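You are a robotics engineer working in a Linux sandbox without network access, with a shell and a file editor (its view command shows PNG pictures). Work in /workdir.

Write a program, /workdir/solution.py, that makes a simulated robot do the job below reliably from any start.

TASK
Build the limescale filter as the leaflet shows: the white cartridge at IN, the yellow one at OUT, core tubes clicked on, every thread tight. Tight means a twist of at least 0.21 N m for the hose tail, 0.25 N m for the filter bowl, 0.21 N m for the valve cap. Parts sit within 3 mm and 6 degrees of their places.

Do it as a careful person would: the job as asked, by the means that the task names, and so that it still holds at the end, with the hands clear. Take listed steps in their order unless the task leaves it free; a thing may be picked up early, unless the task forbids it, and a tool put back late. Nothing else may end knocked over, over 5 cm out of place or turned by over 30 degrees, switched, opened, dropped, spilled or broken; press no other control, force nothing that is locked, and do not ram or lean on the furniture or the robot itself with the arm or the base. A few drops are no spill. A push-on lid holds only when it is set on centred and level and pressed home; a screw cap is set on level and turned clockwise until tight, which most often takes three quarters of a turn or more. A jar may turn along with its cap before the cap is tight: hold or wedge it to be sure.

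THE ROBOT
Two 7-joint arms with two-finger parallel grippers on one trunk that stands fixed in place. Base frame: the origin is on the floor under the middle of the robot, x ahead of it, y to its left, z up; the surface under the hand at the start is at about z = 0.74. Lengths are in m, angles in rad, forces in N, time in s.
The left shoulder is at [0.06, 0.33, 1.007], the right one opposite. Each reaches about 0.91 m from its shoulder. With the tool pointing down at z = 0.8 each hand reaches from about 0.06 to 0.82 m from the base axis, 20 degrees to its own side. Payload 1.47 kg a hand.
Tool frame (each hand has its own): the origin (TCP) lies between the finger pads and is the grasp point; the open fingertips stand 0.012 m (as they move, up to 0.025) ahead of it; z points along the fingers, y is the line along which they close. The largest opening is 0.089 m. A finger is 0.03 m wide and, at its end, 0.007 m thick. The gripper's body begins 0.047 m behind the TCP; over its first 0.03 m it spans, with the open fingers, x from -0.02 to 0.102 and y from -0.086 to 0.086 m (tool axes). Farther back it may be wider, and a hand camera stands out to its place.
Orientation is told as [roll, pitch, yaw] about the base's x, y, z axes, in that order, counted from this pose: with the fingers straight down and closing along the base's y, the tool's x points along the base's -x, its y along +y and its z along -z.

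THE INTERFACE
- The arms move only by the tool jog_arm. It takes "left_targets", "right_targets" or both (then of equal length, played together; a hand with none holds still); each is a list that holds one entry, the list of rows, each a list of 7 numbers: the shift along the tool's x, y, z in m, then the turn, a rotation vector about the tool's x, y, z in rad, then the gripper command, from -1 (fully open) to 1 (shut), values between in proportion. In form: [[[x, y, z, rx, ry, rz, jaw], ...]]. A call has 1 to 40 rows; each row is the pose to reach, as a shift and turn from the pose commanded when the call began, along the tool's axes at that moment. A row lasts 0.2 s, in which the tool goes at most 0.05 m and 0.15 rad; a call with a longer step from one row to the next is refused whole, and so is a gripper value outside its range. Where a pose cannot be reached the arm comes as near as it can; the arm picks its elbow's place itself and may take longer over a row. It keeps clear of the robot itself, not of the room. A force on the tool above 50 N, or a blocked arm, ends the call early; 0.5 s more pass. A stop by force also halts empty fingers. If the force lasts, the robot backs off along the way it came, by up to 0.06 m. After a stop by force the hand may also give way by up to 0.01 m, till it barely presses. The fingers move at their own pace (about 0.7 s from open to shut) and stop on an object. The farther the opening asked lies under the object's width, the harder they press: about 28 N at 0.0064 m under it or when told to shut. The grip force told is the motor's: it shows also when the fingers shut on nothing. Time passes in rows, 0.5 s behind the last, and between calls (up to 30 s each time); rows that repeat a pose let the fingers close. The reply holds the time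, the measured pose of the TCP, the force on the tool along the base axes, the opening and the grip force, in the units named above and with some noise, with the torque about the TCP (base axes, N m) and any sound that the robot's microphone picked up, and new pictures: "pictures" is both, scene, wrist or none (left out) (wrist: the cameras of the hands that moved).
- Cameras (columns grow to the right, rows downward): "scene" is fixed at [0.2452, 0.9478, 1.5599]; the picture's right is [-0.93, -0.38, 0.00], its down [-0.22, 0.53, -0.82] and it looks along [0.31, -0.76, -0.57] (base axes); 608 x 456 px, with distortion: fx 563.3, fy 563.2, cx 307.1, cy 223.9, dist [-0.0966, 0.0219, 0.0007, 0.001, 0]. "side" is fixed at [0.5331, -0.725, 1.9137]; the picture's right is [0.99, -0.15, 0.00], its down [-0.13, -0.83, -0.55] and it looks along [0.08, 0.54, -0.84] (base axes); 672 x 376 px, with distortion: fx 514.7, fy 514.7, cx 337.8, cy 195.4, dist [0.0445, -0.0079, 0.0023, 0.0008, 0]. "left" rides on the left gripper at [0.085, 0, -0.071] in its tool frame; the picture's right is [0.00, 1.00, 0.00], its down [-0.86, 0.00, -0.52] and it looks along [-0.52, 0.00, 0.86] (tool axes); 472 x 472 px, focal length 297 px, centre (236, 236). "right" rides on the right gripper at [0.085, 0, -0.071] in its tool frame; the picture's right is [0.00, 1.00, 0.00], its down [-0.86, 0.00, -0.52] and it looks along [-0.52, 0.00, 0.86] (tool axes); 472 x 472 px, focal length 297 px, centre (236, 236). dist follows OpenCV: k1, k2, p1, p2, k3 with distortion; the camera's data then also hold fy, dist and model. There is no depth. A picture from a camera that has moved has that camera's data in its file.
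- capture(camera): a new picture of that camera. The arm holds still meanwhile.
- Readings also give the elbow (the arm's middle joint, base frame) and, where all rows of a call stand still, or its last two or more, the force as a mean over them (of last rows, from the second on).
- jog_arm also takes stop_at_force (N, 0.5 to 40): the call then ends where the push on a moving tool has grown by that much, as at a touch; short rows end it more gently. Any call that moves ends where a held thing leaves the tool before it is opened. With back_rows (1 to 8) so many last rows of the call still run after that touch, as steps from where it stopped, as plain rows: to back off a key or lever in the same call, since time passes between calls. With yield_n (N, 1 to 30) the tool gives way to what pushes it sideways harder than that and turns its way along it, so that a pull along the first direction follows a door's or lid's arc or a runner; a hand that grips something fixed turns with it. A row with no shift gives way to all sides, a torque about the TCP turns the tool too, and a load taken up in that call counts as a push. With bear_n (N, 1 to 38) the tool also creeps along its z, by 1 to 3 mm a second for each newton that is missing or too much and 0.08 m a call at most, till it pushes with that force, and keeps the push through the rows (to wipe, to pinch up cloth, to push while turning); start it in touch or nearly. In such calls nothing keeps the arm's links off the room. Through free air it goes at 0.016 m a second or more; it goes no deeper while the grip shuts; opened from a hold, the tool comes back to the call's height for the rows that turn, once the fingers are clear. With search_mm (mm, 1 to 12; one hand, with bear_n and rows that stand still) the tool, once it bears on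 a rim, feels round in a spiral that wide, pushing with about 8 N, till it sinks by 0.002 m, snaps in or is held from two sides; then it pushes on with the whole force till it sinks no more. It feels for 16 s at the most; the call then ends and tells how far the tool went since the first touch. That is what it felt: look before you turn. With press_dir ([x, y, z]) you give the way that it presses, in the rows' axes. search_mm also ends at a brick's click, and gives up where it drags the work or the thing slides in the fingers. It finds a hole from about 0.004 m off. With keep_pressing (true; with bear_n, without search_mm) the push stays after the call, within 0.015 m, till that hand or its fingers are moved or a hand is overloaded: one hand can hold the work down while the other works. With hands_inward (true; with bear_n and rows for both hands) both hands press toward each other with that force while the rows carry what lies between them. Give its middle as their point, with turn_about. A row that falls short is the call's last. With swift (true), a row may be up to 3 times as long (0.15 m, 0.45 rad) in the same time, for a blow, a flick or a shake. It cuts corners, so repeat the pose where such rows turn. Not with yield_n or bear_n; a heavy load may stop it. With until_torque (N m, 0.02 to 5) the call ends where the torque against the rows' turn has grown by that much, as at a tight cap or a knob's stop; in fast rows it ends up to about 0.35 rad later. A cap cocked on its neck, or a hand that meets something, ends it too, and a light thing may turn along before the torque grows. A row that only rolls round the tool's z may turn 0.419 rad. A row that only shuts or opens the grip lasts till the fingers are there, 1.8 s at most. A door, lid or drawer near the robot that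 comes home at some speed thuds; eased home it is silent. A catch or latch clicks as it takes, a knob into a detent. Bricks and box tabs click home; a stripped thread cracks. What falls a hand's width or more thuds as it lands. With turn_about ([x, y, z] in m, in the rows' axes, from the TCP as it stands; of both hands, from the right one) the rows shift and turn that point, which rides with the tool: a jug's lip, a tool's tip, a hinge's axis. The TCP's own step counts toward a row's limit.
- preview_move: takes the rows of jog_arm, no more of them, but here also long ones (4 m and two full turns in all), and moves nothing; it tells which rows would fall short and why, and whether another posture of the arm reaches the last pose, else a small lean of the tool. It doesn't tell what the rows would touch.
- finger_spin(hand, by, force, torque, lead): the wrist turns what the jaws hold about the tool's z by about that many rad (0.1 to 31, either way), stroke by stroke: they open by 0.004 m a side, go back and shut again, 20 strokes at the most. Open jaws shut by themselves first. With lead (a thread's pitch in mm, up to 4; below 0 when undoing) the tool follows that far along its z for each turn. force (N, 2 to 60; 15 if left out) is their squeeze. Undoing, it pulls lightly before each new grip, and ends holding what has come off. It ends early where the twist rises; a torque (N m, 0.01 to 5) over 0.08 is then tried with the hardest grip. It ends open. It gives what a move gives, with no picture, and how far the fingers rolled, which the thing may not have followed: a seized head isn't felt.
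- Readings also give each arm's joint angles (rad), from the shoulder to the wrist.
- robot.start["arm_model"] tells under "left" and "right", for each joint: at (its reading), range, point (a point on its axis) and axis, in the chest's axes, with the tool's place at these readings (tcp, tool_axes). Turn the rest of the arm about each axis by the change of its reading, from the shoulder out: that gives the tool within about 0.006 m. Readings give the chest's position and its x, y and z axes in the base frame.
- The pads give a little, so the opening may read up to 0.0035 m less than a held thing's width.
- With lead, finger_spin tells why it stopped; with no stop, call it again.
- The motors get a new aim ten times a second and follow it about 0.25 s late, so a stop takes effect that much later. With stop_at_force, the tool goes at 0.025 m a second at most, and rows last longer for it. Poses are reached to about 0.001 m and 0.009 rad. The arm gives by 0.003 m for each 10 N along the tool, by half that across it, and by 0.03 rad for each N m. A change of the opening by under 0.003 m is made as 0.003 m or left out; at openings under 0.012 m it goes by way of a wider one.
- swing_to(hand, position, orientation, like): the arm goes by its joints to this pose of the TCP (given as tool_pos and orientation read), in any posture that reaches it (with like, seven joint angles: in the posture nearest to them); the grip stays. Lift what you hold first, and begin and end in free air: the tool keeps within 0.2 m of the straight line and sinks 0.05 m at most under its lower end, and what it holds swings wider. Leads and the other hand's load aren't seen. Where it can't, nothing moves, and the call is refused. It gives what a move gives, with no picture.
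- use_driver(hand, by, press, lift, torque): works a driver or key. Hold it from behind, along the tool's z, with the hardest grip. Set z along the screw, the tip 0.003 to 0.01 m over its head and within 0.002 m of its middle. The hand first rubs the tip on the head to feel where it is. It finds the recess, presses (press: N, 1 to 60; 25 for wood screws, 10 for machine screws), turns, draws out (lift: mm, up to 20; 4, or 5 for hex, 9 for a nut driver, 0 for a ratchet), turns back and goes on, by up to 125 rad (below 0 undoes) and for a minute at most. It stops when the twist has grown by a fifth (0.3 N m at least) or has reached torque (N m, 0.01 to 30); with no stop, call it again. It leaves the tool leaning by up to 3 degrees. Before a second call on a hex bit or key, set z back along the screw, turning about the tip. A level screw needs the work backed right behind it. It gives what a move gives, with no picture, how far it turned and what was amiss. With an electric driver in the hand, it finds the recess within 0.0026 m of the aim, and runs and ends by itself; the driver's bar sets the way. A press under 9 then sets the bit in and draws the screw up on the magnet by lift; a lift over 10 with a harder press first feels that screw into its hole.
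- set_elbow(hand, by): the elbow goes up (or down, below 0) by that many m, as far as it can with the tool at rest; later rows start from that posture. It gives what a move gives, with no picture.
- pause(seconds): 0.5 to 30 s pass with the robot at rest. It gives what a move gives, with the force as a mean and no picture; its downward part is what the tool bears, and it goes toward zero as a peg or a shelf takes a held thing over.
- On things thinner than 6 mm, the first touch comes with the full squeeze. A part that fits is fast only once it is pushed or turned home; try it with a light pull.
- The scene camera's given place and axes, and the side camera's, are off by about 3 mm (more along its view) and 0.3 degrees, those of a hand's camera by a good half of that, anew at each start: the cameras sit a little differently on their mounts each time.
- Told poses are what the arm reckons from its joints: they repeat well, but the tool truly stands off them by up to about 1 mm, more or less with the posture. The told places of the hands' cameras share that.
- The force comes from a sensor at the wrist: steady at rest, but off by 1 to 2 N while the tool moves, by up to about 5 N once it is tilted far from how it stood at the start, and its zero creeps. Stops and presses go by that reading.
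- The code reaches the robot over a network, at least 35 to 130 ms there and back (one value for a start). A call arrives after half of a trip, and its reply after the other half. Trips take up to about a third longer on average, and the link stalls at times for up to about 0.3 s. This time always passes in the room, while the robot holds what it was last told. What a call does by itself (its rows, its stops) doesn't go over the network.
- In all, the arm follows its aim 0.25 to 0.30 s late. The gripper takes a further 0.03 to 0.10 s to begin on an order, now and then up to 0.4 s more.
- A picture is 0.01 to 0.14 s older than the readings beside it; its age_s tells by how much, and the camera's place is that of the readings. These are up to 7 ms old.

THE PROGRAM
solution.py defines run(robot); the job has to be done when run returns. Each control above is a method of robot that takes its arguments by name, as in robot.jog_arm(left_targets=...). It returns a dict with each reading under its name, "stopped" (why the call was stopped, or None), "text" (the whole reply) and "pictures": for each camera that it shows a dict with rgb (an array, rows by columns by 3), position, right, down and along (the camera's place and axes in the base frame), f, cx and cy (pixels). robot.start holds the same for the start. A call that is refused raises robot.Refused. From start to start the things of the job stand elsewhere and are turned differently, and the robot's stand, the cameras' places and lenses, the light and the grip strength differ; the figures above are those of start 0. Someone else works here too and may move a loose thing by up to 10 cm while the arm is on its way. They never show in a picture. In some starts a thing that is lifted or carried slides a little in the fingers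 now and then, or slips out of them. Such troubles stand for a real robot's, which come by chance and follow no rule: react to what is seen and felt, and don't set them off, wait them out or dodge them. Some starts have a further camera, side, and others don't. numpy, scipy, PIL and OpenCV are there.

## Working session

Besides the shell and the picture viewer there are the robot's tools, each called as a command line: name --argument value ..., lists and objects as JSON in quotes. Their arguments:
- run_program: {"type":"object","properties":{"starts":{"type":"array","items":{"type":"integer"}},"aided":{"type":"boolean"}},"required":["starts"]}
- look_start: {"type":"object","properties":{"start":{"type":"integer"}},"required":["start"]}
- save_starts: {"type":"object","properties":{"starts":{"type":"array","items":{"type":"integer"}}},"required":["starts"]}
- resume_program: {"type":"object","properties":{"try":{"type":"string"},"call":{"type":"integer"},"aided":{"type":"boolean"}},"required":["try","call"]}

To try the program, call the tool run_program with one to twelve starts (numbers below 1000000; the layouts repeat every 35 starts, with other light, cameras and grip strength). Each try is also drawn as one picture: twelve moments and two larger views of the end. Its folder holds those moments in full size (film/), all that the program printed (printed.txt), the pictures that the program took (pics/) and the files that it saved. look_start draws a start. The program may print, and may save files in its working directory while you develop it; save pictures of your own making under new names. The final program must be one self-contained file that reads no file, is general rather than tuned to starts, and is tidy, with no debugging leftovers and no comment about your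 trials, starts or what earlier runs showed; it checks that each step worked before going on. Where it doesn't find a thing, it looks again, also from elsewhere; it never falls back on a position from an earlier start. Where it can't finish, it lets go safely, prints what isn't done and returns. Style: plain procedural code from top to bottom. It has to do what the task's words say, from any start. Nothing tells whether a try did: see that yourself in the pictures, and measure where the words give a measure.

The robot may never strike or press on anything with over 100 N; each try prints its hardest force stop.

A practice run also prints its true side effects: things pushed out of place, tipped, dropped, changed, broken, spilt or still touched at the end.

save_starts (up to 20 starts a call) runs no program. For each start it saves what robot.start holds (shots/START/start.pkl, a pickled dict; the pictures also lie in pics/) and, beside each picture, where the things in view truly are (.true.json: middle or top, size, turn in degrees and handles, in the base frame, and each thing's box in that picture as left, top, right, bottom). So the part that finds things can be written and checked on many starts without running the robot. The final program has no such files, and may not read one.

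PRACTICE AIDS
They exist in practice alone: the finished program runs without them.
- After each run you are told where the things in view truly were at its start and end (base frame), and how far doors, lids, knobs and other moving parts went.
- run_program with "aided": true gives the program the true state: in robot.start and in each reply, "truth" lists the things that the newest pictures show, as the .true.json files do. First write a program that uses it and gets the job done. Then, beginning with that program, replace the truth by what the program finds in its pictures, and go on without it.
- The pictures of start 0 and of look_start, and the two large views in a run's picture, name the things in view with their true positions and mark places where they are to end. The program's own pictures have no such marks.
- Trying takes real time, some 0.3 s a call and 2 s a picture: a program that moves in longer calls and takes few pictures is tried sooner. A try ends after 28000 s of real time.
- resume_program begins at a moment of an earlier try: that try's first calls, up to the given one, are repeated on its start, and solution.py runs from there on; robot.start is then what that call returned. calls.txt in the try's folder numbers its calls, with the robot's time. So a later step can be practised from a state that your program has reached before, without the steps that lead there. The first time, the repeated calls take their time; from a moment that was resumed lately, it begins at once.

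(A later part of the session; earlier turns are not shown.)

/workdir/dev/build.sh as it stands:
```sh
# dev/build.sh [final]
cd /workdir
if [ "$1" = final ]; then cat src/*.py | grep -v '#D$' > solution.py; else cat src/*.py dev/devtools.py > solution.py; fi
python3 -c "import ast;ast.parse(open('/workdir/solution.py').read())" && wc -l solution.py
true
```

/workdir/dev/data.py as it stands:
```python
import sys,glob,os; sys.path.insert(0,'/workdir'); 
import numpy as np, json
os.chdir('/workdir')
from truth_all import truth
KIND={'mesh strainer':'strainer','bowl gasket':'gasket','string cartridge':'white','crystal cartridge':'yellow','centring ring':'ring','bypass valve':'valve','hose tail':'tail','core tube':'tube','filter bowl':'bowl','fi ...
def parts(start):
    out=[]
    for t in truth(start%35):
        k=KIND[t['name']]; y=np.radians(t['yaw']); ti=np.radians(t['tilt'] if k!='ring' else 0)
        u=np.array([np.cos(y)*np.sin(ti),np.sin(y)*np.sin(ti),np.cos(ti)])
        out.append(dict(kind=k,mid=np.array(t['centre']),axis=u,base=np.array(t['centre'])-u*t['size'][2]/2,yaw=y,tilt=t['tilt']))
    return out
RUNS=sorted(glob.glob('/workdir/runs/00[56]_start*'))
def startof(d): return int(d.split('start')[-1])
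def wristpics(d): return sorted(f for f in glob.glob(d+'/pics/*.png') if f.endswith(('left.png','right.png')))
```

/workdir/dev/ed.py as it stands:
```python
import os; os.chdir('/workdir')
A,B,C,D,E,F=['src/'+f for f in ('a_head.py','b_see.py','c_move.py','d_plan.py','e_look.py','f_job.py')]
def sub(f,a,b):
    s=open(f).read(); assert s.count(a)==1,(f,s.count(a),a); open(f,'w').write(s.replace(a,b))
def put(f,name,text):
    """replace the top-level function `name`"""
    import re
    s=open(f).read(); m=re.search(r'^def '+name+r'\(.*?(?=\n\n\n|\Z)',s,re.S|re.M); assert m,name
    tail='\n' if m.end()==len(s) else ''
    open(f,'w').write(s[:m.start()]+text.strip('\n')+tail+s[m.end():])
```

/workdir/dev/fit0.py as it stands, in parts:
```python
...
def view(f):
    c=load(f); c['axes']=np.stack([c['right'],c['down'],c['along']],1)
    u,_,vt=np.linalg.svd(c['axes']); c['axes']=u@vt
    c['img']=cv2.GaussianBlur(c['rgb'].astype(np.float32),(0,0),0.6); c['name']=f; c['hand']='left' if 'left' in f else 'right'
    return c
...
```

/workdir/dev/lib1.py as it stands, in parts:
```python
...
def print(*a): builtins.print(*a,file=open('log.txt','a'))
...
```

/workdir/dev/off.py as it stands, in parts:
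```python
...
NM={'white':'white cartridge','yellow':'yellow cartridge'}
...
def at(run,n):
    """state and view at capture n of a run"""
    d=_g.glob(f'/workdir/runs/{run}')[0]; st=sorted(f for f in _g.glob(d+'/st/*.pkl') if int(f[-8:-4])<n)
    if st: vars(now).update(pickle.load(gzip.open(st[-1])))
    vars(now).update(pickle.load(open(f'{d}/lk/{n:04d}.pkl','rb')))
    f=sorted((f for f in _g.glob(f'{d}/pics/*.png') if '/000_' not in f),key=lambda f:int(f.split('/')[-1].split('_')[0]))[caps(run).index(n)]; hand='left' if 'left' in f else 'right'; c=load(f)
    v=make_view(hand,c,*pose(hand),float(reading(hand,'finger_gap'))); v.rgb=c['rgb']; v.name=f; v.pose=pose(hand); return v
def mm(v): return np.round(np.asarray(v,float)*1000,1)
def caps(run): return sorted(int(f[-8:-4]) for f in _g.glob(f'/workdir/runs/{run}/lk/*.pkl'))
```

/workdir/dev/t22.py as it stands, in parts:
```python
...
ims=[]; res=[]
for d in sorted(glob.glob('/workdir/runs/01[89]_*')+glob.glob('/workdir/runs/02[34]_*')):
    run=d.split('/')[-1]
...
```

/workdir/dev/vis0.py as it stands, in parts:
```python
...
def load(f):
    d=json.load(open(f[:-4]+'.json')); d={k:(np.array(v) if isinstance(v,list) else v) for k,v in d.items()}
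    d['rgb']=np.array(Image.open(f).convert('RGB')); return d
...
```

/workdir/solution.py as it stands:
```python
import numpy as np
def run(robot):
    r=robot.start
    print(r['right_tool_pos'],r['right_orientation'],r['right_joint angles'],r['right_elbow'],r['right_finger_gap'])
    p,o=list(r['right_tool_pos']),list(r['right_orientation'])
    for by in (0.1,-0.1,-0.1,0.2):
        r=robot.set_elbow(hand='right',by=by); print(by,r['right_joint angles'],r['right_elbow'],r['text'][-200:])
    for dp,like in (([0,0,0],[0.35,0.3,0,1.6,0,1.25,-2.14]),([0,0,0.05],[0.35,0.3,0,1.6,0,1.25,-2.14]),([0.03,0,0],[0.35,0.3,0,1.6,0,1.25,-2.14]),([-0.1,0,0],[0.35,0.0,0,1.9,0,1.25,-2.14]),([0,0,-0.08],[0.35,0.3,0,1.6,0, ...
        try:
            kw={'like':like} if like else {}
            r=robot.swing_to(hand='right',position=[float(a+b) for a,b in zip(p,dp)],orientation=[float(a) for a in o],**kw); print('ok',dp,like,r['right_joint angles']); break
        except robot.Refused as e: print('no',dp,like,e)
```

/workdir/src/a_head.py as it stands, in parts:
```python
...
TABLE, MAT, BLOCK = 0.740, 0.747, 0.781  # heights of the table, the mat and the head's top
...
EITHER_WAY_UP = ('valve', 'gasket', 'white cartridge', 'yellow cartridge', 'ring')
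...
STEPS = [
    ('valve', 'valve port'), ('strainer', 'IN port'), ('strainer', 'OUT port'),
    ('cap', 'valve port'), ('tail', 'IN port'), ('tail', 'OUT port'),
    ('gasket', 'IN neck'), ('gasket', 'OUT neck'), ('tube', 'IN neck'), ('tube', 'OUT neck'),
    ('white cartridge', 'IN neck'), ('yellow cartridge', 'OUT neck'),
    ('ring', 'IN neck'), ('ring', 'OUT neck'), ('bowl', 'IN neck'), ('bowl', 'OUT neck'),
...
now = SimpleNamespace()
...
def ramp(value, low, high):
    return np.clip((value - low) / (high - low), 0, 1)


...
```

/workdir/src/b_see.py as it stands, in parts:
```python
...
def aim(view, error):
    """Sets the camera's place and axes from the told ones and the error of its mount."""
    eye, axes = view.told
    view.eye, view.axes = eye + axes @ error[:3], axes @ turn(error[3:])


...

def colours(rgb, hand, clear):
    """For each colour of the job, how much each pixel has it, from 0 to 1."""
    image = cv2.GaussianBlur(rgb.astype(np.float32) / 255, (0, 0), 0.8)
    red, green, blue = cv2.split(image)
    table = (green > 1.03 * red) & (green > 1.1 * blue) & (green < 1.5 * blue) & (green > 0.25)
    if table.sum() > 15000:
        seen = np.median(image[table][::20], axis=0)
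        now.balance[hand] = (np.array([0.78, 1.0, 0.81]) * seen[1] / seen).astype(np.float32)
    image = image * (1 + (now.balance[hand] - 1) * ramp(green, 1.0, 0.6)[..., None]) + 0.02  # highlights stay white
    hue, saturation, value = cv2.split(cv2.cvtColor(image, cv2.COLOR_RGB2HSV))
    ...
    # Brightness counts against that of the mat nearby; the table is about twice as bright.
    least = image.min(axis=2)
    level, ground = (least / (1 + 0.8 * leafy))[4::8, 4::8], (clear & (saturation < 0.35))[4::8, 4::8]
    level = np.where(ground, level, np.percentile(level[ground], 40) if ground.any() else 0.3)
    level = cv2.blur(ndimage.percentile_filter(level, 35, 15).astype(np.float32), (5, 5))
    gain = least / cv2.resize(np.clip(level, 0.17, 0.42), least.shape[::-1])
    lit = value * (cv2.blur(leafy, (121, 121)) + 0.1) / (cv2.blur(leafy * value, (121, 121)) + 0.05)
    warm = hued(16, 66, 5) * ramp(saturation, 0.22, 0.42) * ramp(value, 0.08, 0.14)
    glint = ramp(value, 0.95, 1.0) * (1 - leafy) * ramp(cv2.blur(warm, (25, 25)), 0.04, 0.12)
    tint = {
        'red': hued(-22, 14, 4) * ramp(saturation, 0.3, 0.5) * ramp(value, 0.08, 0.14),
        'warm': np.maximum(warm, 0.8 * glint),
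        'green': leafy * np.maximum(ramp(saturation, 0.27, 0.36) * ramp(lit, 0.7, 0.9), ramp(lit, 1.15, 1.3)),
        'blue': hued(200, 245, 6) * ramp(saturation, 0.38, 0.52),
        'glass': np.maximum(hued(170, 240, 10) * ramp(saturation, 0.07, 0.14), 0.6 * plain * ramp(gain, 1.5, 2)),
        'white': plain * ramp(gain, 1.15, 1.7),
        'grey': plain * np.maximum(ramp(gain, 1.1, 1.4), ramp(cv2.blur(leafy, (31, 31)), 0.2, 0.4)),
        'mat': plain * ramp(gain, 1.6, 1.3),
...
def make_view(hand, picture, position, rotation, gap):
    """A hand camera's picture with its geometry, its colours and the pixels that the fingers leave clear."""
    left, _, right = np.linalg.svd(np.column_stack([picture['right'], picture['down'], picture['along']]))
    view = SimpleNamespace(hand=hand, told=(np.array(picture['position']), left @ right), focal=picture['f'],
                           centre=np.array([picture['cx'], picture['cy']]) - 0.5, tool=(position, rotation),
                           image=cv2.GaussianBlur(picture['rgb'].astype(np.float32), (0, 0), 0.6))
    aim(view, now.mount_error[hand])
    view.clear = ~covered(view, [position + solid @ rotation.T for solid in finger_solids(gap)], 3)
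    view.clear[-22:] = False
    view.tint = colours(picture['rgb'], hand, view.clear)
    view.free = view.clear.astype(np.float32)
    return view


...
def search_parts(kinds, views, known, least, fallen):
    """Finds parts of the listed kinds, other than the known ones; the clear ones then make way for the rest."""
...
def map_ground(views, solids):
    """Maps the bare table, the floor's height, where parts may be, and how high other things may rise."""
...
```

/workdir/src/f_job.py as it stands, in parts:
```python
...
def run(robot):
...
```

```bash
cd /workdir/dev && cat t21.py | head -20; cat > e49.py <<'EOF'
from ed import *
sub(B,'''def colours(rgb, hand, clear):
    """For each colour of the job, how much each pixel has it, from 0 to 1."""''','''def colours(rgb, hand, clear, height):
    """For each colour of the job, how much each pixel has it, from 0 to 1, in a picture taken from this height."""''') if 'def colours' in open(B).read() else sub(A,'''def colours(rgb, hand, clear):
    """For each colour of the job, how much each pixel has it, from 0 to 1."""''','''def colours(rgb, hand, clear, height):
    """For each colour of the job, how much each pixel has it, from 0 to 1, in a picture taken from this height."""''')
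f=B if 'def colours' in open(B).read() else A
sub(f,'''    glint = ramp(value, 0.95, 1.0) * (1 - leafy) * ramp(cv2.blur(warm, (25, 25)), 0.04, 0.12)
''','''    nearby = (int(7.5 / max(height - MAT - 0.03, 0.1)),) * 2
    glint = ramp(value, 0.89, 0.95) * (1 - leafy) * ramp(cv2.blur(warm, nearby), 0.04, 0.12)
''')
sub(f,"colours(picture['rgb'], hand, view.clear)","colours(picture['rgb'], hand, view.clear, view.eye[2])")
EOF
cat > t34.py <<'EOF'
# offline survey regression:  t34.py 'pattern' -> merits of true parts / phantoms
from off import *
import glob
def survey_off(run):
    start=int(run.split('start')[-1]); st=sorted(glob.glob(f'/workdir/runs/{run}/st/*.pkl'))[1]; S=pickle.load(gzip.open(st))
    cs=[n for n in caps(run)][:14]; V=[at(run,n) for n in cs]
    now.head=S['head']; now.mount_error=S['mount_error']; now.loose=[]; now.fitted=[]; now.first_views=[]; now.candidates=[]; now.phantoms=[]
    for v in V: aim(v,now.mount_error[v.hand])
    map_ground(V[:8],[]); kinds=[k for k,_ in STEPS]
    found=search_parts(kinds,V,[],0.55,False); T=[(NM.get(t['kind'],t['kind']),t['mid'],t['axis']) for t in parts(start) if t['kind']!='head']
    out=[]; bad=[]
    for k,m,a in T:
        c=[p for p in found if p.kind==k and np.linalg.norm(p.middle-m)<0.012]
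        if not c: bad.append(f'MISSED {k} {mm(m)}')
        else:
            p=c[0]; dot=p.axis@a; dot=abs(dot) if k in EITHER_WAY_UP else dot; out.append((round(p.merit,2),k))
            if dot<0.9 and k!='ring': bad.append(f'AXIS {k} {mm(m)} {dot:.2f} m{p.merit:.2f}')
    for p in found:
        if p.kind!='cap' and not any(k==p.kind and np.linalg.norm(p.middle-m)<0.012 for k,m,a in T): bad.append(f'PHANTOM {p.kind} {mm(p.middle)} m{p.merit:.2f} sure {p.sure}')
    print(run,len(found),sorted(out)[:3],'mean %.3f'%np.mean([o[0] for o in out]),'cap',[round(p.merit,2) for p in found if p.kind=='cap'],*bad,flush=True)
if __name__=='__main__':
    for pat in sys.argv[1:]:
        for d in sorted(glob.glob('/workdir/runs/'+pat)): survey_off(d.split('/')[-1])
EOF
export OMP_NUM_THREADS=1 OPENBLAS_NUM_THREADS=1; (python3 t34.py '026_*' '025_*' > /tmp/o1a.txt 2>&1 & python3 t34.py '027_*' '024_*' > /tmp/o1b.txt 2>&1; wait); cat /tmp/o1a.txt /tmp/o1b.txt; python3 e49.py;  (python3 t34.py '026_*' '025_*' > /tmp/o2a.txt 2>&1 & python3 t34.py '027_*' '024_*' > /tmp/o2b.txt 2>&1; wait); echo; cat /tmp/o2a.txt /tmp/o2b.txt
```

```text
from off import *
import re
ims=[]
def case(run,n):
    v=at(run,n); line=[l for l in open(f'/workdir/runs/{run}/log.txt') if l.startswith(f'[{n} ') and ' again ' in l][0]
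    m=re.search(r'again (\w+)\(([-\d.]+),([-\d.]+),([-\d.]+)',line); c=np.array([float(x) for x in m.groups()[1:]])/1000
    part=min((p for p in now.loose if p.kind[:3]==m[1]),key=lambda p:np.linalg.norm(p.middle-c))
    return v,part,line
if __name__=='__main__':
  for run,n in [('024_start91',417),('024_start98',190),('024_start98',534),('024_start98',246),('023_start73',240),('019_start73',231),('018_start144',47),('018_start144',88)]:
    v,part,line=case(run,n)
    a=scan([part],[v],8)[0]; seen,merit=sharpen(a,[v]); b,sh=fit_part(part,[v],[.002,.002,.0002],[.002]*3,(8,6,4,3,2,1.5))
    print(run,n,mm(a.middle-part.middle),mm(seen.middle-part.middle),round(merit,2),np.round(likeness(seen,[v]),2),'| edges only',mm(b.middle-part.middle),round(sh,2),np.round(likeness(b,[v]),2))
    ims+=[crop(v,[seen,b],300,pad=2.2),crop(v,[seen],300,tint=True,pad=2.2)]
  sheet(ims,4)
026_start177 16 [(np.float64(0.88), 'gasket'), (np.float64(0.89), 'bowl'), (np.float64(0.89), 'strainer')] mean 1.003 cap [np.float64(1.19)]
026_start178 16 [(np.float64(0.9), 'tail'), (np.float64(0.91), 'gasket'), (np.float64(0.91), 'strainer')] mean 1.052 cap [np.float64(1.08)] AXIS bowl [ 776. -243.  771.] -0.98 m1.17
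026_start179 16 [(np.float64(0.73), 'bowl'), (np.float64(0.74), 'valve'), (np.float64(0.77), 'strainer')] mean 0.963 cap [np.float64(0.98)] AXIS valve [521. -56. 746.] 0.08 m0.74 AXIS bowl [ 796. -217.  773.] 0.24 m0.92 AXIS tail [ 529. -102.  755.] -0.11 m0.91 AXIS tail [591. 108. 763.] -0.07 m0.78
026_start181 16 [(np.float64(0.89), 'bowl'), (np.float64(0.9), 'gasket'), (np.float64(0.91), 'strainer')] mean 0.999 cap [np.float64(1.07)]
026_start182 16 [(np.float64(0.85), 'strainer'), (np.float64(0.88), 'bowl'), (np.float64(0.92), 'gasket')] mean 1.030 cap [np.float64(1.05)] AXIS bowl [ 719. -326.  772.] -0.01 m1.13 AXIS tail [ 506. -202.  763.] -0.03 m0.93 AXIS tail [502. 145. 763.] -0.01 m0.92
026_start183 16 [(np.float64(0.87), 'gasket'), (np.float64(0.87), 'strainer'), (np.float64(0.88), 'strainer')] mean 1.058 cap [np.float64(1.1)]
026_start184 16 [(np.float64(0.71), 'ring'), (np.float64(0.87), 'gasket'), (np.float64(0.92), 'strainer')] mean 0.995 cap [np.float64(1.11)]
026_start185 16 [(np.float64(0.8), 'strainer'), (np.float64(0.83), 'gasket'), (np.float64(0.88), 'bowl')] mean 0.999 cap [np.float64(1.13)] AXIS bowl [ 774. -229.  772.] -0.97 m0.98 AXIS tail [441. -60. 755.] -0.38 m0.98 AXIS strainer [466. 143. 748.] -0.06 m0.90
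025_start175 16 [(np.float64(0.81), 'gasket'), (np.float64(0.85), 'bowl'), (np.float64(0.89), 'gasket')] mean 0.982 cap [np.float64(1.19)]
025_start176 16 [(np.float64(0.9), 'strainer'), (np.float64(0.91), 'strainer'), (np.float64(0.92), 'gasket')] mean 1.068 cap [np.float64(1.27)]
025_start180 16 [(np.float64(0.75), 'strainer'), (np.float64(0.82), 'strainer'), (np.float64(0.92), 'gasket')] mean 1.081 cap [np.float64(1.04)] AXIS tail [425. -70. 755.] 0.41 m1.18
025_start207 15 [(np.float64(0.78), 'strainer'), (np.float64(0.81), 'white cartridge'), (np.float64(0.82), 'valve')] mean 0.975 cap [np.float64(1.1)] MISSED ring [ 403. -397.  746.] AXIS bowl [ 503. -231.  772.] 0.00 m1.10 AXIS tail [ 526. -159.  763.] 0.05 m0.97 AXIS tail [546.  51. 763.] 0.02 m1.10
027_start186 16 [(np.float64(0.77), 'strainer'), (np.float64(0.81), 'strainer'), (np.float64(0.84), 'gasket')] mean 0.979 cap [np.float64(1.01)]
027_start187 16 [(np.float64(0.84), 'strainer'), (np.float64(0.91), 'bowl'), (np.float64(0.91), 'strainer')] mean 1.041 cap [np.float64(1.0)] AXIS strainer [519.  76. 748.] 0.01 m0.91
027_start188 16 [(np.float64(0.91), 'strainer'), (np.float64(0.92), 'gasket'), (np.float64(0.93), 'gasket')] mean 1.043 cap [np.float64(0.94)]
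027_start189 16 [(np.float64(0.83), 'strainer'), (np.float64(0.93), 'strainer'), (np.float64(0.96), 'white cartridge')] mean 1.055 cap [np.float64(1.0)]
027_start190 16 [(np.float64(0.84), 'gasket'), (np.float64(0.85), 'strainer'), (np.float64(0.91), 'tail')] mean 1.050 cap [np.float64(1.07)]
027_start191 16 [(np.float64(0.86), 'bowl'), (np.float64(0.96), 'strainer'), (np.float64(0.97), 'bowl')] mean 1.089 cap [np.float64(1.03)] AXIS bowl [ 763. -332.  772.] 0.00 m0.97 AXIS tail [ 497. -200.  762.] 0.86 m1.01 MISSED strainer [466.  14. 748.] PHANTOM strainer [ 509.2 -592.9  748. ] m0.57 sure False
027_start192 16 [(np.float64(0.8), 'bowl'), (np.float64(0.84), 'strainer'), (np.float64(0.89), 'strainer')] mean 1.023 cap [np.float64(0.99)] AXIS tail [459. -55. 754.] 0.44 m1.05 MISSED white cartridge [ 702. -219.  779.] PHANTOM white cartridge [797.6 -29.9 772. ] m0.57 sure False
027_start193 16 [(np.float64(0.79), 'gasket'), (np.float64(0.81), 'white cartridge'), (np.float64(0.85), 'strainer')] mean 1.023 cap [np.float64(0.92)] AXIS tail [445. -63. 755.] -0.61 m1.11
024_start102 16 [(np.float64(0.66), 'strainer'), (np.float64(0.85), 'bowl'), (np.float64(0.85), 'gasket')] mean 1.034 cap [np.float64(1.03)] AXIS bowl [ 503. -231.  772.] 0.00 m1.22 AXIS tail [ 526. -159.  763.] 0.02 m1.03 AXIS tail [546.  51. 763.] 0.01 m1.03 AXIS strainer [477. 106. 751.] 0.22 m0.66
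024_start91 16 [(np.float64(0.78), 'strainer'), (np.float64(0.83), 'strainer'), (np.float64(0.88), 'tail')] mean 0.992 cap [np.float64(1.01)]
024_start94 16 [(np.float64(0.78), 'gasket'), (np.float64(0.81), 'strainer'), (np.float64(0.87), 'bowl')] mean 1.015 cap [np.float64(1.16)]
024_start98 16 [(np.float64(0.78), 'gasket'), (np.float64(0.87), 'strainer'), (np.float64(0.89), 'strainer')] mean 1.037 cap [np.float64(1.08)] AXIS valve [470. 224. 746.] 0.01 m0.97 AXIS bowl [ 775. -173.  772.] -0.97 m1.15

026_start177 16 [(np.float64(0.88), 'gasket'), (np.float64(0.89), 'bowl'), (np.float64(0.89), 'strainer')] mean 1.005 cap [np.float64(1.19)]
026_start178 16 [(np.float64(0.9), 'tail'), (np.float64(0.91), 'gasket'), (np.float64(0.91), 'strainer')] mean 1.056 cap [np.float64(1.08)] AXIS bowl [ 776. -243.  771.] -0.98 m1.17
026_start179 16 [(np.float64(0.73), 'bowl'), (np.float64(0.74), 'valve'), (np.float64(0.77), 'strainer')] mean 0.965 cap [np.float64(0.98)] AXIS valve [521. -56. 746.] 0.08 m0.74 AXIS bowl [ 796. -217.  773.] 0.24 m0.92 AXIS tail [ 529. -102.  755.] -0.11 m0.91 AXIS tail [591. 108. 763.] -0.07 m0.80
026_start181 16 [(np.float64(0.89), 'bowl'), (np.float64(0.9), 'gasket'), (np.float64(0.91), 'strainer')] mean 1.003 cap [np.float64(1.07)]
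026_start182 16 [(np.float64(0.85), 'strainer'), (np.float64(0.88), 'bowl'), (np.float64(0.92), 'gasket')] mean 1.033 cap [np.float64(1.05)] AXIS bowl [ 719. -326.  772.] -0.01 m1.13 AXIS tail [ 506. -202.  763.] -0.03 m0.94 AXIS tail [502. 145. 763.] -0.01 m0.93
026_start183 16 [(np.float64(0.87), 'gasket'), (np.float64(0.87), 'strainer'), (np.float64(0.88), 'strainer')] mean 1.061 cap [np.float64(1.1)]
026_start184 16 [(np.float64(0.71), 'ring'), (np.float64(0.87), 'gasket'), (np.float64(0.92), 'strainer')] mean 0.993 cap [np.float64(1.11)]
026_start185 16 [(np.float64(0.8), 'strainer'), (np.float64(0.83), 'gasket'), (np.float64(0.88), 'bowl')] mean 1.000 cap [np.float64(1.13)] AXIS bowl [ 774. -229.  772.] -0.97 m0.98 AXIS tail [441. -60. 755.] -0.38 m0.99 AXIS strainer [466. 143. 748.] -0.06 m0.90
025_start175 16 [(np.float64(0.81), 'gasket'), (np.float64(0.85), 'bowl'), (np.float64(0.89), 'gasket')] mean 0.987 cap [np.float64(1.19)]
025_start176 16 [(np.float64(0.9), 'strainer'), (np.float64(0.91), 'strainer'), (np.float64(0.92), 'gasket')] mean 1.069 cap [np.float64(1.27)]
025_start180 16 [(np.float64(0.75), 'strainer'), (np.float64(0.82), 'strainer'), (np.float64(0.92), 'gasket')] mean 1.079 cap [np.float64(1.04)] AXIS tail [425. -70. 755.] 0.41 m1.18
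025_start207 15 [(np.float64(0.78), 'strainer'), (np.float64(0.81), 'white cartridge'), (np.float64(0.82), 'valve')] mean 0.979 cap [np.float64(1.1)] MISSED ring [ 403. -397.  746.] AXIS bowl [ 503. -231.  772.] 0.00 m1.10 AXIS tail [ 526. -159.  763.] 0.03 m1.02 AXIS tail [546.  51. 763.] 0.02 m1.10
027_start186 16 [(np.float64(0.77), 'strainer'), (np.float64(0.81), 'strainer'), (np.float64(0.84), 'gasket')] mean 0.981 cap [np.float64(1.01)]
027_start187 16 [(np.float64(0.89), 'strainer'), (np.float64(0.91), 'bowl'), (np.float64(0.91), 'strainer')] mean 1.042 cap [np.float64(1.0)] AXIS strainer [519.  76. 748.] 0.01 m0.91
027_start188 16 [(np.float64(0.91), 'strainer'), (np.float64(0.92), 'gasket'), (np.float64(0.93), 'gasket')] mean 1.046 cap [np.float64(0.94)]
027_start189 16 [(np.float64(0.83), 'strainer'), (np.float64(0.92), 'strainer'), (np.float64(0.96), 'white cartridge')] mean 1.056 cap [np.float64(1.0)]
027_start190 16 [(np.float64(0.84), 'gasket'), (np.float64(0.85), 'strainer'), (np.float64(0.94), 'tail')] mean 1.053 cap [np.float64(1.07)]
027_start191 16 [(np.float64(0.85), 'strainer'), (np.float64(0.86), 'bowl'), (np.float64(0.96), 'strainer')] mean 1.075 cap [np.float64(1.03)] AXIS bowl [ 763. -332.  772.] 0.00 m0.97 AXIS tail [ 497. -200.  762.] 0.86 m1.01 AXIS strainer [466.  14. 748.] -0.03 m0.85
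027_start192 16 [(np.float64(0.8), 'bowl'), (np.float64(0.84), 'strainer'), (np.float64(0.89), 'strainer')] mean 1.024 cap [np.float64(0.99)] AXIS tail [459. -55. 754.] 0.44 m1.05 MISSED white cartridge [ 702. -219.  779.] PHANTOM white cartridge [797.6 -29.9 772. ] m0.57 sure False
027_start193 16 [(np.float64(0.79), 'gasket'), (np.float64(0.81), 'white cartridge'), (np.float64(0.85), 'strainer')] mean 1.023 cap [np.float64(0.92)] AXIS tail [445. -63. 755.] -0.61 m1.11
024_start102 16 [(np.float64(0.66), 'strainer'), (np.float64(0.85), 'bowl'), (np.float64(0.85), 'gasket')] mean 1.037 cap [np.float64(1.03)] AXIS bowl [ 503. -231.  772.] 0.00 m1.22 AXIS tail [ 526. -159.  763.] 0.02 m1.05 AXIS tail [546.  51. 763.] 0.01 m1.03 AXIS strainer [477. 106. 751.] 0.22 m0.66
024_start91 16 [(np.float64(0.78), 'strainer'), (np.float64(0.83), 'strainer'), (np.float64(0.89), 'tail')] mean 0.995 cap [np.float64(1.01)]
024_start94 16 [(np.float64(0.78), 'gasket'), (np.float64(0.81), 'strainer'), (np.float64(0.87), 'bowl')] mean 1.019 cap [np.float64(1.16)]
024_start98 16 [(np.float64(0.78), 'gasket'), (np.float64(0.87), 'strainer'), (np.float64(0.89), 'strainer')] mean 1.039 cap [np.float64(1.08)] AXIS valve [470. 224. 746.] 0.01 m0.97 AXIS bowl [ 775. -173.  772.] -0.97 m1.15
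```

```bash
cd /workdir/dev && sed -i "s#glob.glob('/workdir/runs/01\[89\]_\*')+glob.glob('/workdir/runs/02\[34\]_\*')#glob.glob('/workdir/runs/02[4-7]_*')#" t22.py && OMP_NUM_THREADS=1 python3 t22.py; cd ..; sh dev/build.sh; grep -E "found" runs/025_start207/log.txt | cut -c1-60,700-1000 | head -3
```

```text
0 024_start102 40 bowl old 0.72 new 0.75 1 diff [ 6.3 -0.1  2. ] from prior [-2.4 -0.2  0.8]
1 024_start102 53 bowl old 0.94 new 0.99 1 diff [-1.4 -1.6 -0. ] from prior [ 0.6 -0.4 -0. ]
2 024_start102 132 cap old 0.01 new 0.01 0 diff [ 4.4  5.2 -0. ] from prior [0. 0. 0.]
3 024_start102 195 tail old 0.13 new 0.13 0 diff [ 4.5 -7.1  0. ] from prior [0. 0. 0.]
4 024_start102 227 tail old 0.53 new 0.25 0 diff [  8.7 -23.3   0. ] from prior [0. 0. 0.]
5 024_start102 262 tail old 0.89 new 1.08 1 diff [ 3.  -6.8  0. ] from prior [ 1.7 -2.   0. ]
6 024_start91 195 tail old 0.95 new 1.03 1 diff [-1.2  0.8 -1.3] from prior [-2.1  3.3 -0.2]
7 024_start91 417 ring old 0.43 new 0.83 1 diff [ 4.8 -3.   0.2] from prior [-0.9  0.3  0.5]
8 024_start98 52 bowl old 0.78 new 0.83 1 diff [-1.6 -2.2  0.2] from prior [-2.4 -0.5 -0. ]
9 024_start98 62 bowl old 0.9 new 1.1 1 diff [-0.3  1.5  0. ] from prior [-0.9  0.1  0. ]
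10 024_start98 190 cap old 0.34 new 0.56 1 diff [ 6.  -7.7  0.1] from prior [ 1.6 -1.1  0.1]
11 024_start98 534 bowl old 0.66 new 0.84 1 diff [-1.3  4.2 -0.1] from prior [ 0.4  1.9 -0.1]
12 024_start98 579 bowl old 0.71 new 0.86 1 diff [-1.8  2.5 -0.1] from prior [-0.5 -0.3 -0.1]
13 025_start176 59 bowl old 0.19 new 0.11 0 diff [-4.9 -8.8  0. ] from prior [0. 0. 0.]
14 026_start177 69 cap old 0.26 new 0.05 0 diff [ 6.3 -9.1 -0. ] from prior [0. 0. 0.]
15 026_start181 124 white cartridge old 0.02 new 0.0 0 diff [-2.9 -9.5 -0. ] from prior [0. 0. 0.]
16 027_start190 124 cap old 0.01 new 0.01 0 diff [0.2 0.5 0. ] from prior [0. 0. 0.]
253
valve [0.6  0.71 0.93 1.   1.02 1.07 1.08 1.09]
strainer [0.78 0.82 0.9  0.92 0.92 0.93 0.94 0.97]
cap [0.01 0.01 0.05 0.49 0.56 0.72 0.97 1.09]
tail [0.13 0.25 0.76 0.77 0.77 0.77 0.81 0.82]
gasket [0.8  1.06 1.09 1.1  1.1  1.11 1.12 1.12]
tube [0.79 1.01 1.01 1.09 1.15 1.16 1.17 1.18]
white cartridge [0.   1.15 1.19 1.2  1.23 1.26 1.27 1.27]
yellow cartridge [0.97 1.05 1.06 1.11 1.11 1.12 1.14 1.17]
ring [0.57 0.73 0.83 0.84 0.91 0.91 0.93 0.95]
bowl [0.11 0.7  0.75 0.83 0.84 0.86 0.87 0.87]
2163 solution.py
[33 42s r98] found tub(556.3,196.7,784.3 m1.22) rin(476.8,28
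[55 95s r159] found rin(404.2,-396.6,745.8 m0.72) missing []
[85 136s r219] found str(585.9,-62.6,758.3 m0.90) missing []
```

```bash
cd /workdir && echo '{"troubles":12,"real":4500}' > dev/options.json; sh dev/build.sh
```

```text
2163 solution.py
```

run_program --starts '[227,220,217,222]'

```text
start 227: the program ran to its end; ended at 1288 s after 619 calls; force stops 0; side effects: none; picture: runs/029_start227/film.png
truly, at the start (base frame, m): filter head middle [0.651, 0.082, 0.772], turned -90.0 degrees; mesh strainer middle [0.408, 0.075, 0.751], turned -160.0 degrees; bowl gasket middle [0.64, 0.382, 0.757], turned -90.0 degrees; string cartridge middle [0.702, -0.219, 0.779], turned -4.0 degrees; centring ring middle [0.5, 0.357, 0.753], turned 72.0 degrees; mesh strainer middle [0.544, 0.101, 0.758], turned -150.0 degrees; bowl gasket middle [0.64, -0.218, 0.757], turned -90.0 degrees; crystal cartridge middle [0.63, 0.292, 0.779], turned -90.0 degrees; centring ring middle [0.529, -0.233, 0.753], turned -33.0 degrees; bypass valve middle [0.451, 0.086, 0.752], turned -17.0 degrees; hose tail middle [0.485, 0.162, 0.763], turned 179.0 degrees; core tube middle [0.555, 0.297, 0.784], turned -90.0 degrees; filter bowl middle [0.723, 0.308, 0.774], turned 113.0 degrees; hose tail middle [0.459, -0.055, 0.754], turned -160.0 degrees; core tube middle [0.555, -0.133, 0.784], turned -90.0 degrees; filter bowl middle [0.78, -0.226, 0.771], turned -34.0 degrees
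truly, at the end (base frame, m): filter head middle [0.647, 0.084, 0.772], turned -89.0 degrees; mesh strainer middle [0.653, -0.034, 0.792], turned -168.0 degrees; bowl gasket middle [0.651, 0.136, 0.783], turned -91.0 degrees; string cartridge middle [0.651, 0.136, 0.813], turned 103.0 degrees; centring ring middle [0.65, 0.136, 0.851], turned -127.0 degrees; mesh strainer middle [0.65, 0.202, 0.792], turned -126.0 degrees; bowl gasket middle [0.652, 0.032, 0.783], turned -112.0 degrees; crystal cartridge middle [0.652, 0.031, 0.813], turned -109.0 degrees; centring ring middle [0.652, 0.033, 0.851], turned -24.0 degrees; bypass valve middle [0.621, 0.083, 0.793], turned -17.0 degrees; hose tail middle [0.65, 0.202, 0.806], turned -37.0 degrees; core tube middle [0.651, 0.136, 0.819], turned -104.0 degrees; filter bowl middle [0.651, 0.136, 0.824], turned 53.0 degrees; hose tail middle [0.653, -0.034, 0.806], turned 94.0 degrees; core tube middle [0.652, 0.032, 0.82], turned -61.0 degrees; filter bowl middle [0.652, 0.032, 0.824], turned -128.0 degrees
Trouble: the bowl was not held as it seemed.
The filter is built.

start 220: the program ran to its end; ended at 1357 s after 622 calls; force stops 0; side effects: none; picture: runs/029_start220/film.png
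truly, at the start (base frame, m): filter head middle [0.651, 0.082, 0.772], turned -90.0 degrees; mesh strainer middle [0.492, -0.011, 0.758], turned 138.0 degrees; bowl gasket middle [0.64, 0.382, 0.757], turned -90.0 degrees; string cartridge middle [0.727, -0.145, 0.779], turned 1.0 degrees; centring ring middle [0.476, 0.38, 0.751], turned 81.0 degrees; mesh strainer middle [0.466, 0.143, 0.748], turned -90.0 degrees; bowl gasket middle [0.64, -0.218, 0.757], turned -90.0 degrees; crystal cartridge middle [0.636, 0.307, 0.779], turned 42.0 degrees; centring ring middle [0.471, -0.26, 0.75], turned -46.0 degrees; bypass valve middle [0.415, 0.097, 0.752], turned 86.0 degrees; hose tail middle [0.536, 0.101, 0.763], turned 175.0 degrees; core tube middle [0.555, 0.297, 0.784], turned -90.0 degrees; filter bowl middle [0.715, 0.317, 0.786], turned -90.0 degrees; hose tail middle [0.441, -0.06, 0.755], turned 171.0 degrees; core tube middle [0.555, -0.133, 0.784], turned -90.0 degrees; filter bowl middle [0.774, -0.229, 0.772], turned 18.0 degrees
truly, at the end (base frame, m): filter head middle [0.643, 0.085, 0.772], turned -89.0 degrees; mesh strainer middle [0.649, -0.033, 0.792], turned 159.0 degrees; bowl gasket middle [0.646, 0.137, 0.783], turned -153.0 degrees; string cartridge middle [0.647, 0.137, 0.813], turned -161.0 degrees; centring ring middle [0.647, 0.137, 0.851], turned 43.0 degrees; mesh strainer middle [0.645, 0.203, 0.792], turned 143.0 degrees; bowl gasket middle [0.648, 0.033, 0.783], turned -124.0 degrees; crystal cartridge middle [0.648, 0.033, 0.813], turned 38.0 degrees; centring ring middle [0.648, 0.033, 0.851], turned -134.0 degrees; bypass valve middle [0.618, 0.084, 0.793], turned 88.0 degrees; hose tail middle [0.645, 0.203, 0.806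], turned 68.0 degrees; core tube middle [0.646, 0.137, 0.819], turned -95.0 degrees; filter bowl middle [0.646, 0.137, 0.824], turned -105.0 degrees; hose tail middle [0.649, -0.033, 0.806], turned 77.0 degrees; core tube middle [0.648, 0.033, 0.819], turned -81.0 degrees; filter bowl middle [0.648, 0.033, 0.824], turned -71.0 degrees
Trouble: the strainer was not between the fingers.
Trouble: the part slipped out of the fingers.
The filter is built.

start 217: the program ran to its end; ended at 1178 s after 549 calls; force stops 0; side effects: none; picture: runs/029_start217/film.png
truly, at the start (base frame, m): filter head middle [0.651, 0.032, 0.772], turned -90.0 degrees; mesh strainer middle [0.547, 0.175, 0.758], turned -113.0 degrees; bowl gasket middle [0.64, 0.332, 0.757], turned -90.0 degrees; string cartridge middle [0.63, -0.178, 0.779], turned -90.0 degrees; centring ring middle [0.55, 0.303, 0.753], turned 77.0 degrees; mesh strainer middle [0.504, -0.005, 0.758], turned -118.0 degrees; bowl gasket middle [0.64, -0.268, 0.757], turned -90.0 degrees; crystal cartridge middle [0.63, 0.242, 0.779], turned -90.0 degrees; centring ring middle [0.551, -0.341, 0.75], turned 124.0 degrees; bypass valve middle [0.547, 0.142, 0.759], turned -148.0 degrees; hose tail middle [0.502, 0.145, 0.763], turned 7.0 degrees; core tube middle [0.555, 0.247, 0.784], turned -90.0 degrees; filter bowl middle [0.715, 0.267, 0.786], turned -90.0 degrees; hose tail middle [0.506, -0.202, 0.763], turned -127.0 degrees; core tube middle [0.555, -0.183, 0.784], turned -90.0 degrees; filter bowl middle [0.719, -0.326, 0.772], turned -8.0 degrees
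truly, at the end (base frame, m): filter head middle [0.653, 0.034, 0.772], turned -91.0 degrees; mesh strainer middle [0.659, 0.152, 0.792], turned -123.0 degrees; bowl gasket middle [0.658, 0.086, 0.783], turned -58.0 degrees; string cartridge middle [0.658, 0.086, 0.813], turned 89.0 degrees; centring ring middle [0.658, 0.086, 0.851], turned 80.0 degrees; mesh strainer middle [0.656, -0.084, 0.792], turned -134.0 degrees; bowl gasket middle [0.657, -0.018, 0.783], turned -32.0 degrees; crystal cartridge middle [0.657, -0.018, 0.813], turned -101.0 degrees; centring ring middle [0.657, -0.018, 0.851], turned 84.0 degrees; bypass valve middle [0.627, 0.034, 0.793], turned -146.0 degrees; hose tail middle [0.659, 0.152, 0.806], turned 41.0 degrees; core tube middle [0.658, 0.086, 0.819], turned -98.0 degrees; filter bowl middle [0.658, 0.086, 0.824], turned -107.0 degrees; hose tail middle [0.655, -0.084, 0.806], turned 57.0 degrees; core tube middle [0.656, -0.018, 0.819], turned -87.0 degrees; filter bowl middle [0.656, -0.018, 0.824], turned 139.0 degrees
The filter is built.

start 222: the program ran to its end; ended at 1539 s after 720 calls; force stops 0; side effects: scale bowl1 is still touched; picture: runs/029_start222/film.png
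truly, at the start (base frame, m): filter head middle [0.701, 0.032, 0.772], turned -90.0 degrees; mesh strainer middle [0.519, 0.076, 0.748], turned -89.0 degrees; bowl gasket middle [0.69, 0.332, 0.757], turned -90.0 degrees; string cartridge middle [0.68, -0.178, 0.779], turned -90.0 degrees; centring ring middle [0.613, 0.303, 0.753], turned -156.0 degrees; mesh strainer middle [0.599, 0.003, 0.758], turned -15.0 degrees; bowl gasket middle [0.69, -0.268, 0.757], turned -90.0 degrees; crystal cartridge middle [0.683, 0.216, 0.779], turned -4.0 degrees; centring ring middle [0.533, -0.319, 0.753], turned 41.0 degrees; bypass valve middle [0.551, 0.007, 0.759], turned -86.0 degrees; hose tail middle [0.445, 0.024, 0.756], turned 20.0 degrees; core tube middle [0.605, 0.247, 0.784], turned -90.0 degrees; filter bowl middle [0.765, 0.267, 0.786], turned -90.0 degrees; hose tail middle [0.554, -0.104, 0.762], turned 36.0 degrees; core tube middle [0.605, -0.183, 0.784], turned -90.0 degrees; filter bowl middle [0.797, -0.237, 0.774], turned 130.0 degrees
truly, at the end (base frame, m): filter head middle [0.68, 0.024, 0.772], turned -90.0 degrees; mesh strainer middle [0.684, 0.142, 0.792], turned -174.0 degrees; bowl gasket middle [0.684, 0.076, 0.783], turned -49.0 degrees; string cartridge middle [0.684, 0.076, 0.813], turned 151.0 degrees; centring ring middle [0.684, 0.076, 0.851], turned -165.0 degrees; mesh strainer middle [0.684, -0.094, 0.792], turned -2.0 degrees; bowl gasket middle [0.683, -0.028, 0.783], turned -46.0 degrees; crystal cartridge middle [0.684, -0.027, 0.813], turned -93.0 degrees; centring ring middle [0.683, -0.027, 0.851], turned 9.0 degrees; bypass valve middle [0.654, 0.024, 0.793], turned -93.0 degrees; hose tail middle [0.684, 0.142,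 0.806], turned -118.0 degrees; core tube middle [0.684, 0.076, 0.818], turned -104.0 degrees; filter bowl middle [0.684, 0.076, 0.824], turned 32.0 degrees; hose tail middle [0.683, -0.094, 0.806], turned 2.0 degrees; core tube middle [0.684, -0.028, 0.818], turned -77.0 degrees; filter bowl middle [0.684, -0.028, 0.824], turned 0.0 degrees
Trouble: the gasket does not go down the OUT neck.
Trouble: the gasket does not go down the OUT neck.
Trouble: the part slipped out of the fingers.
```

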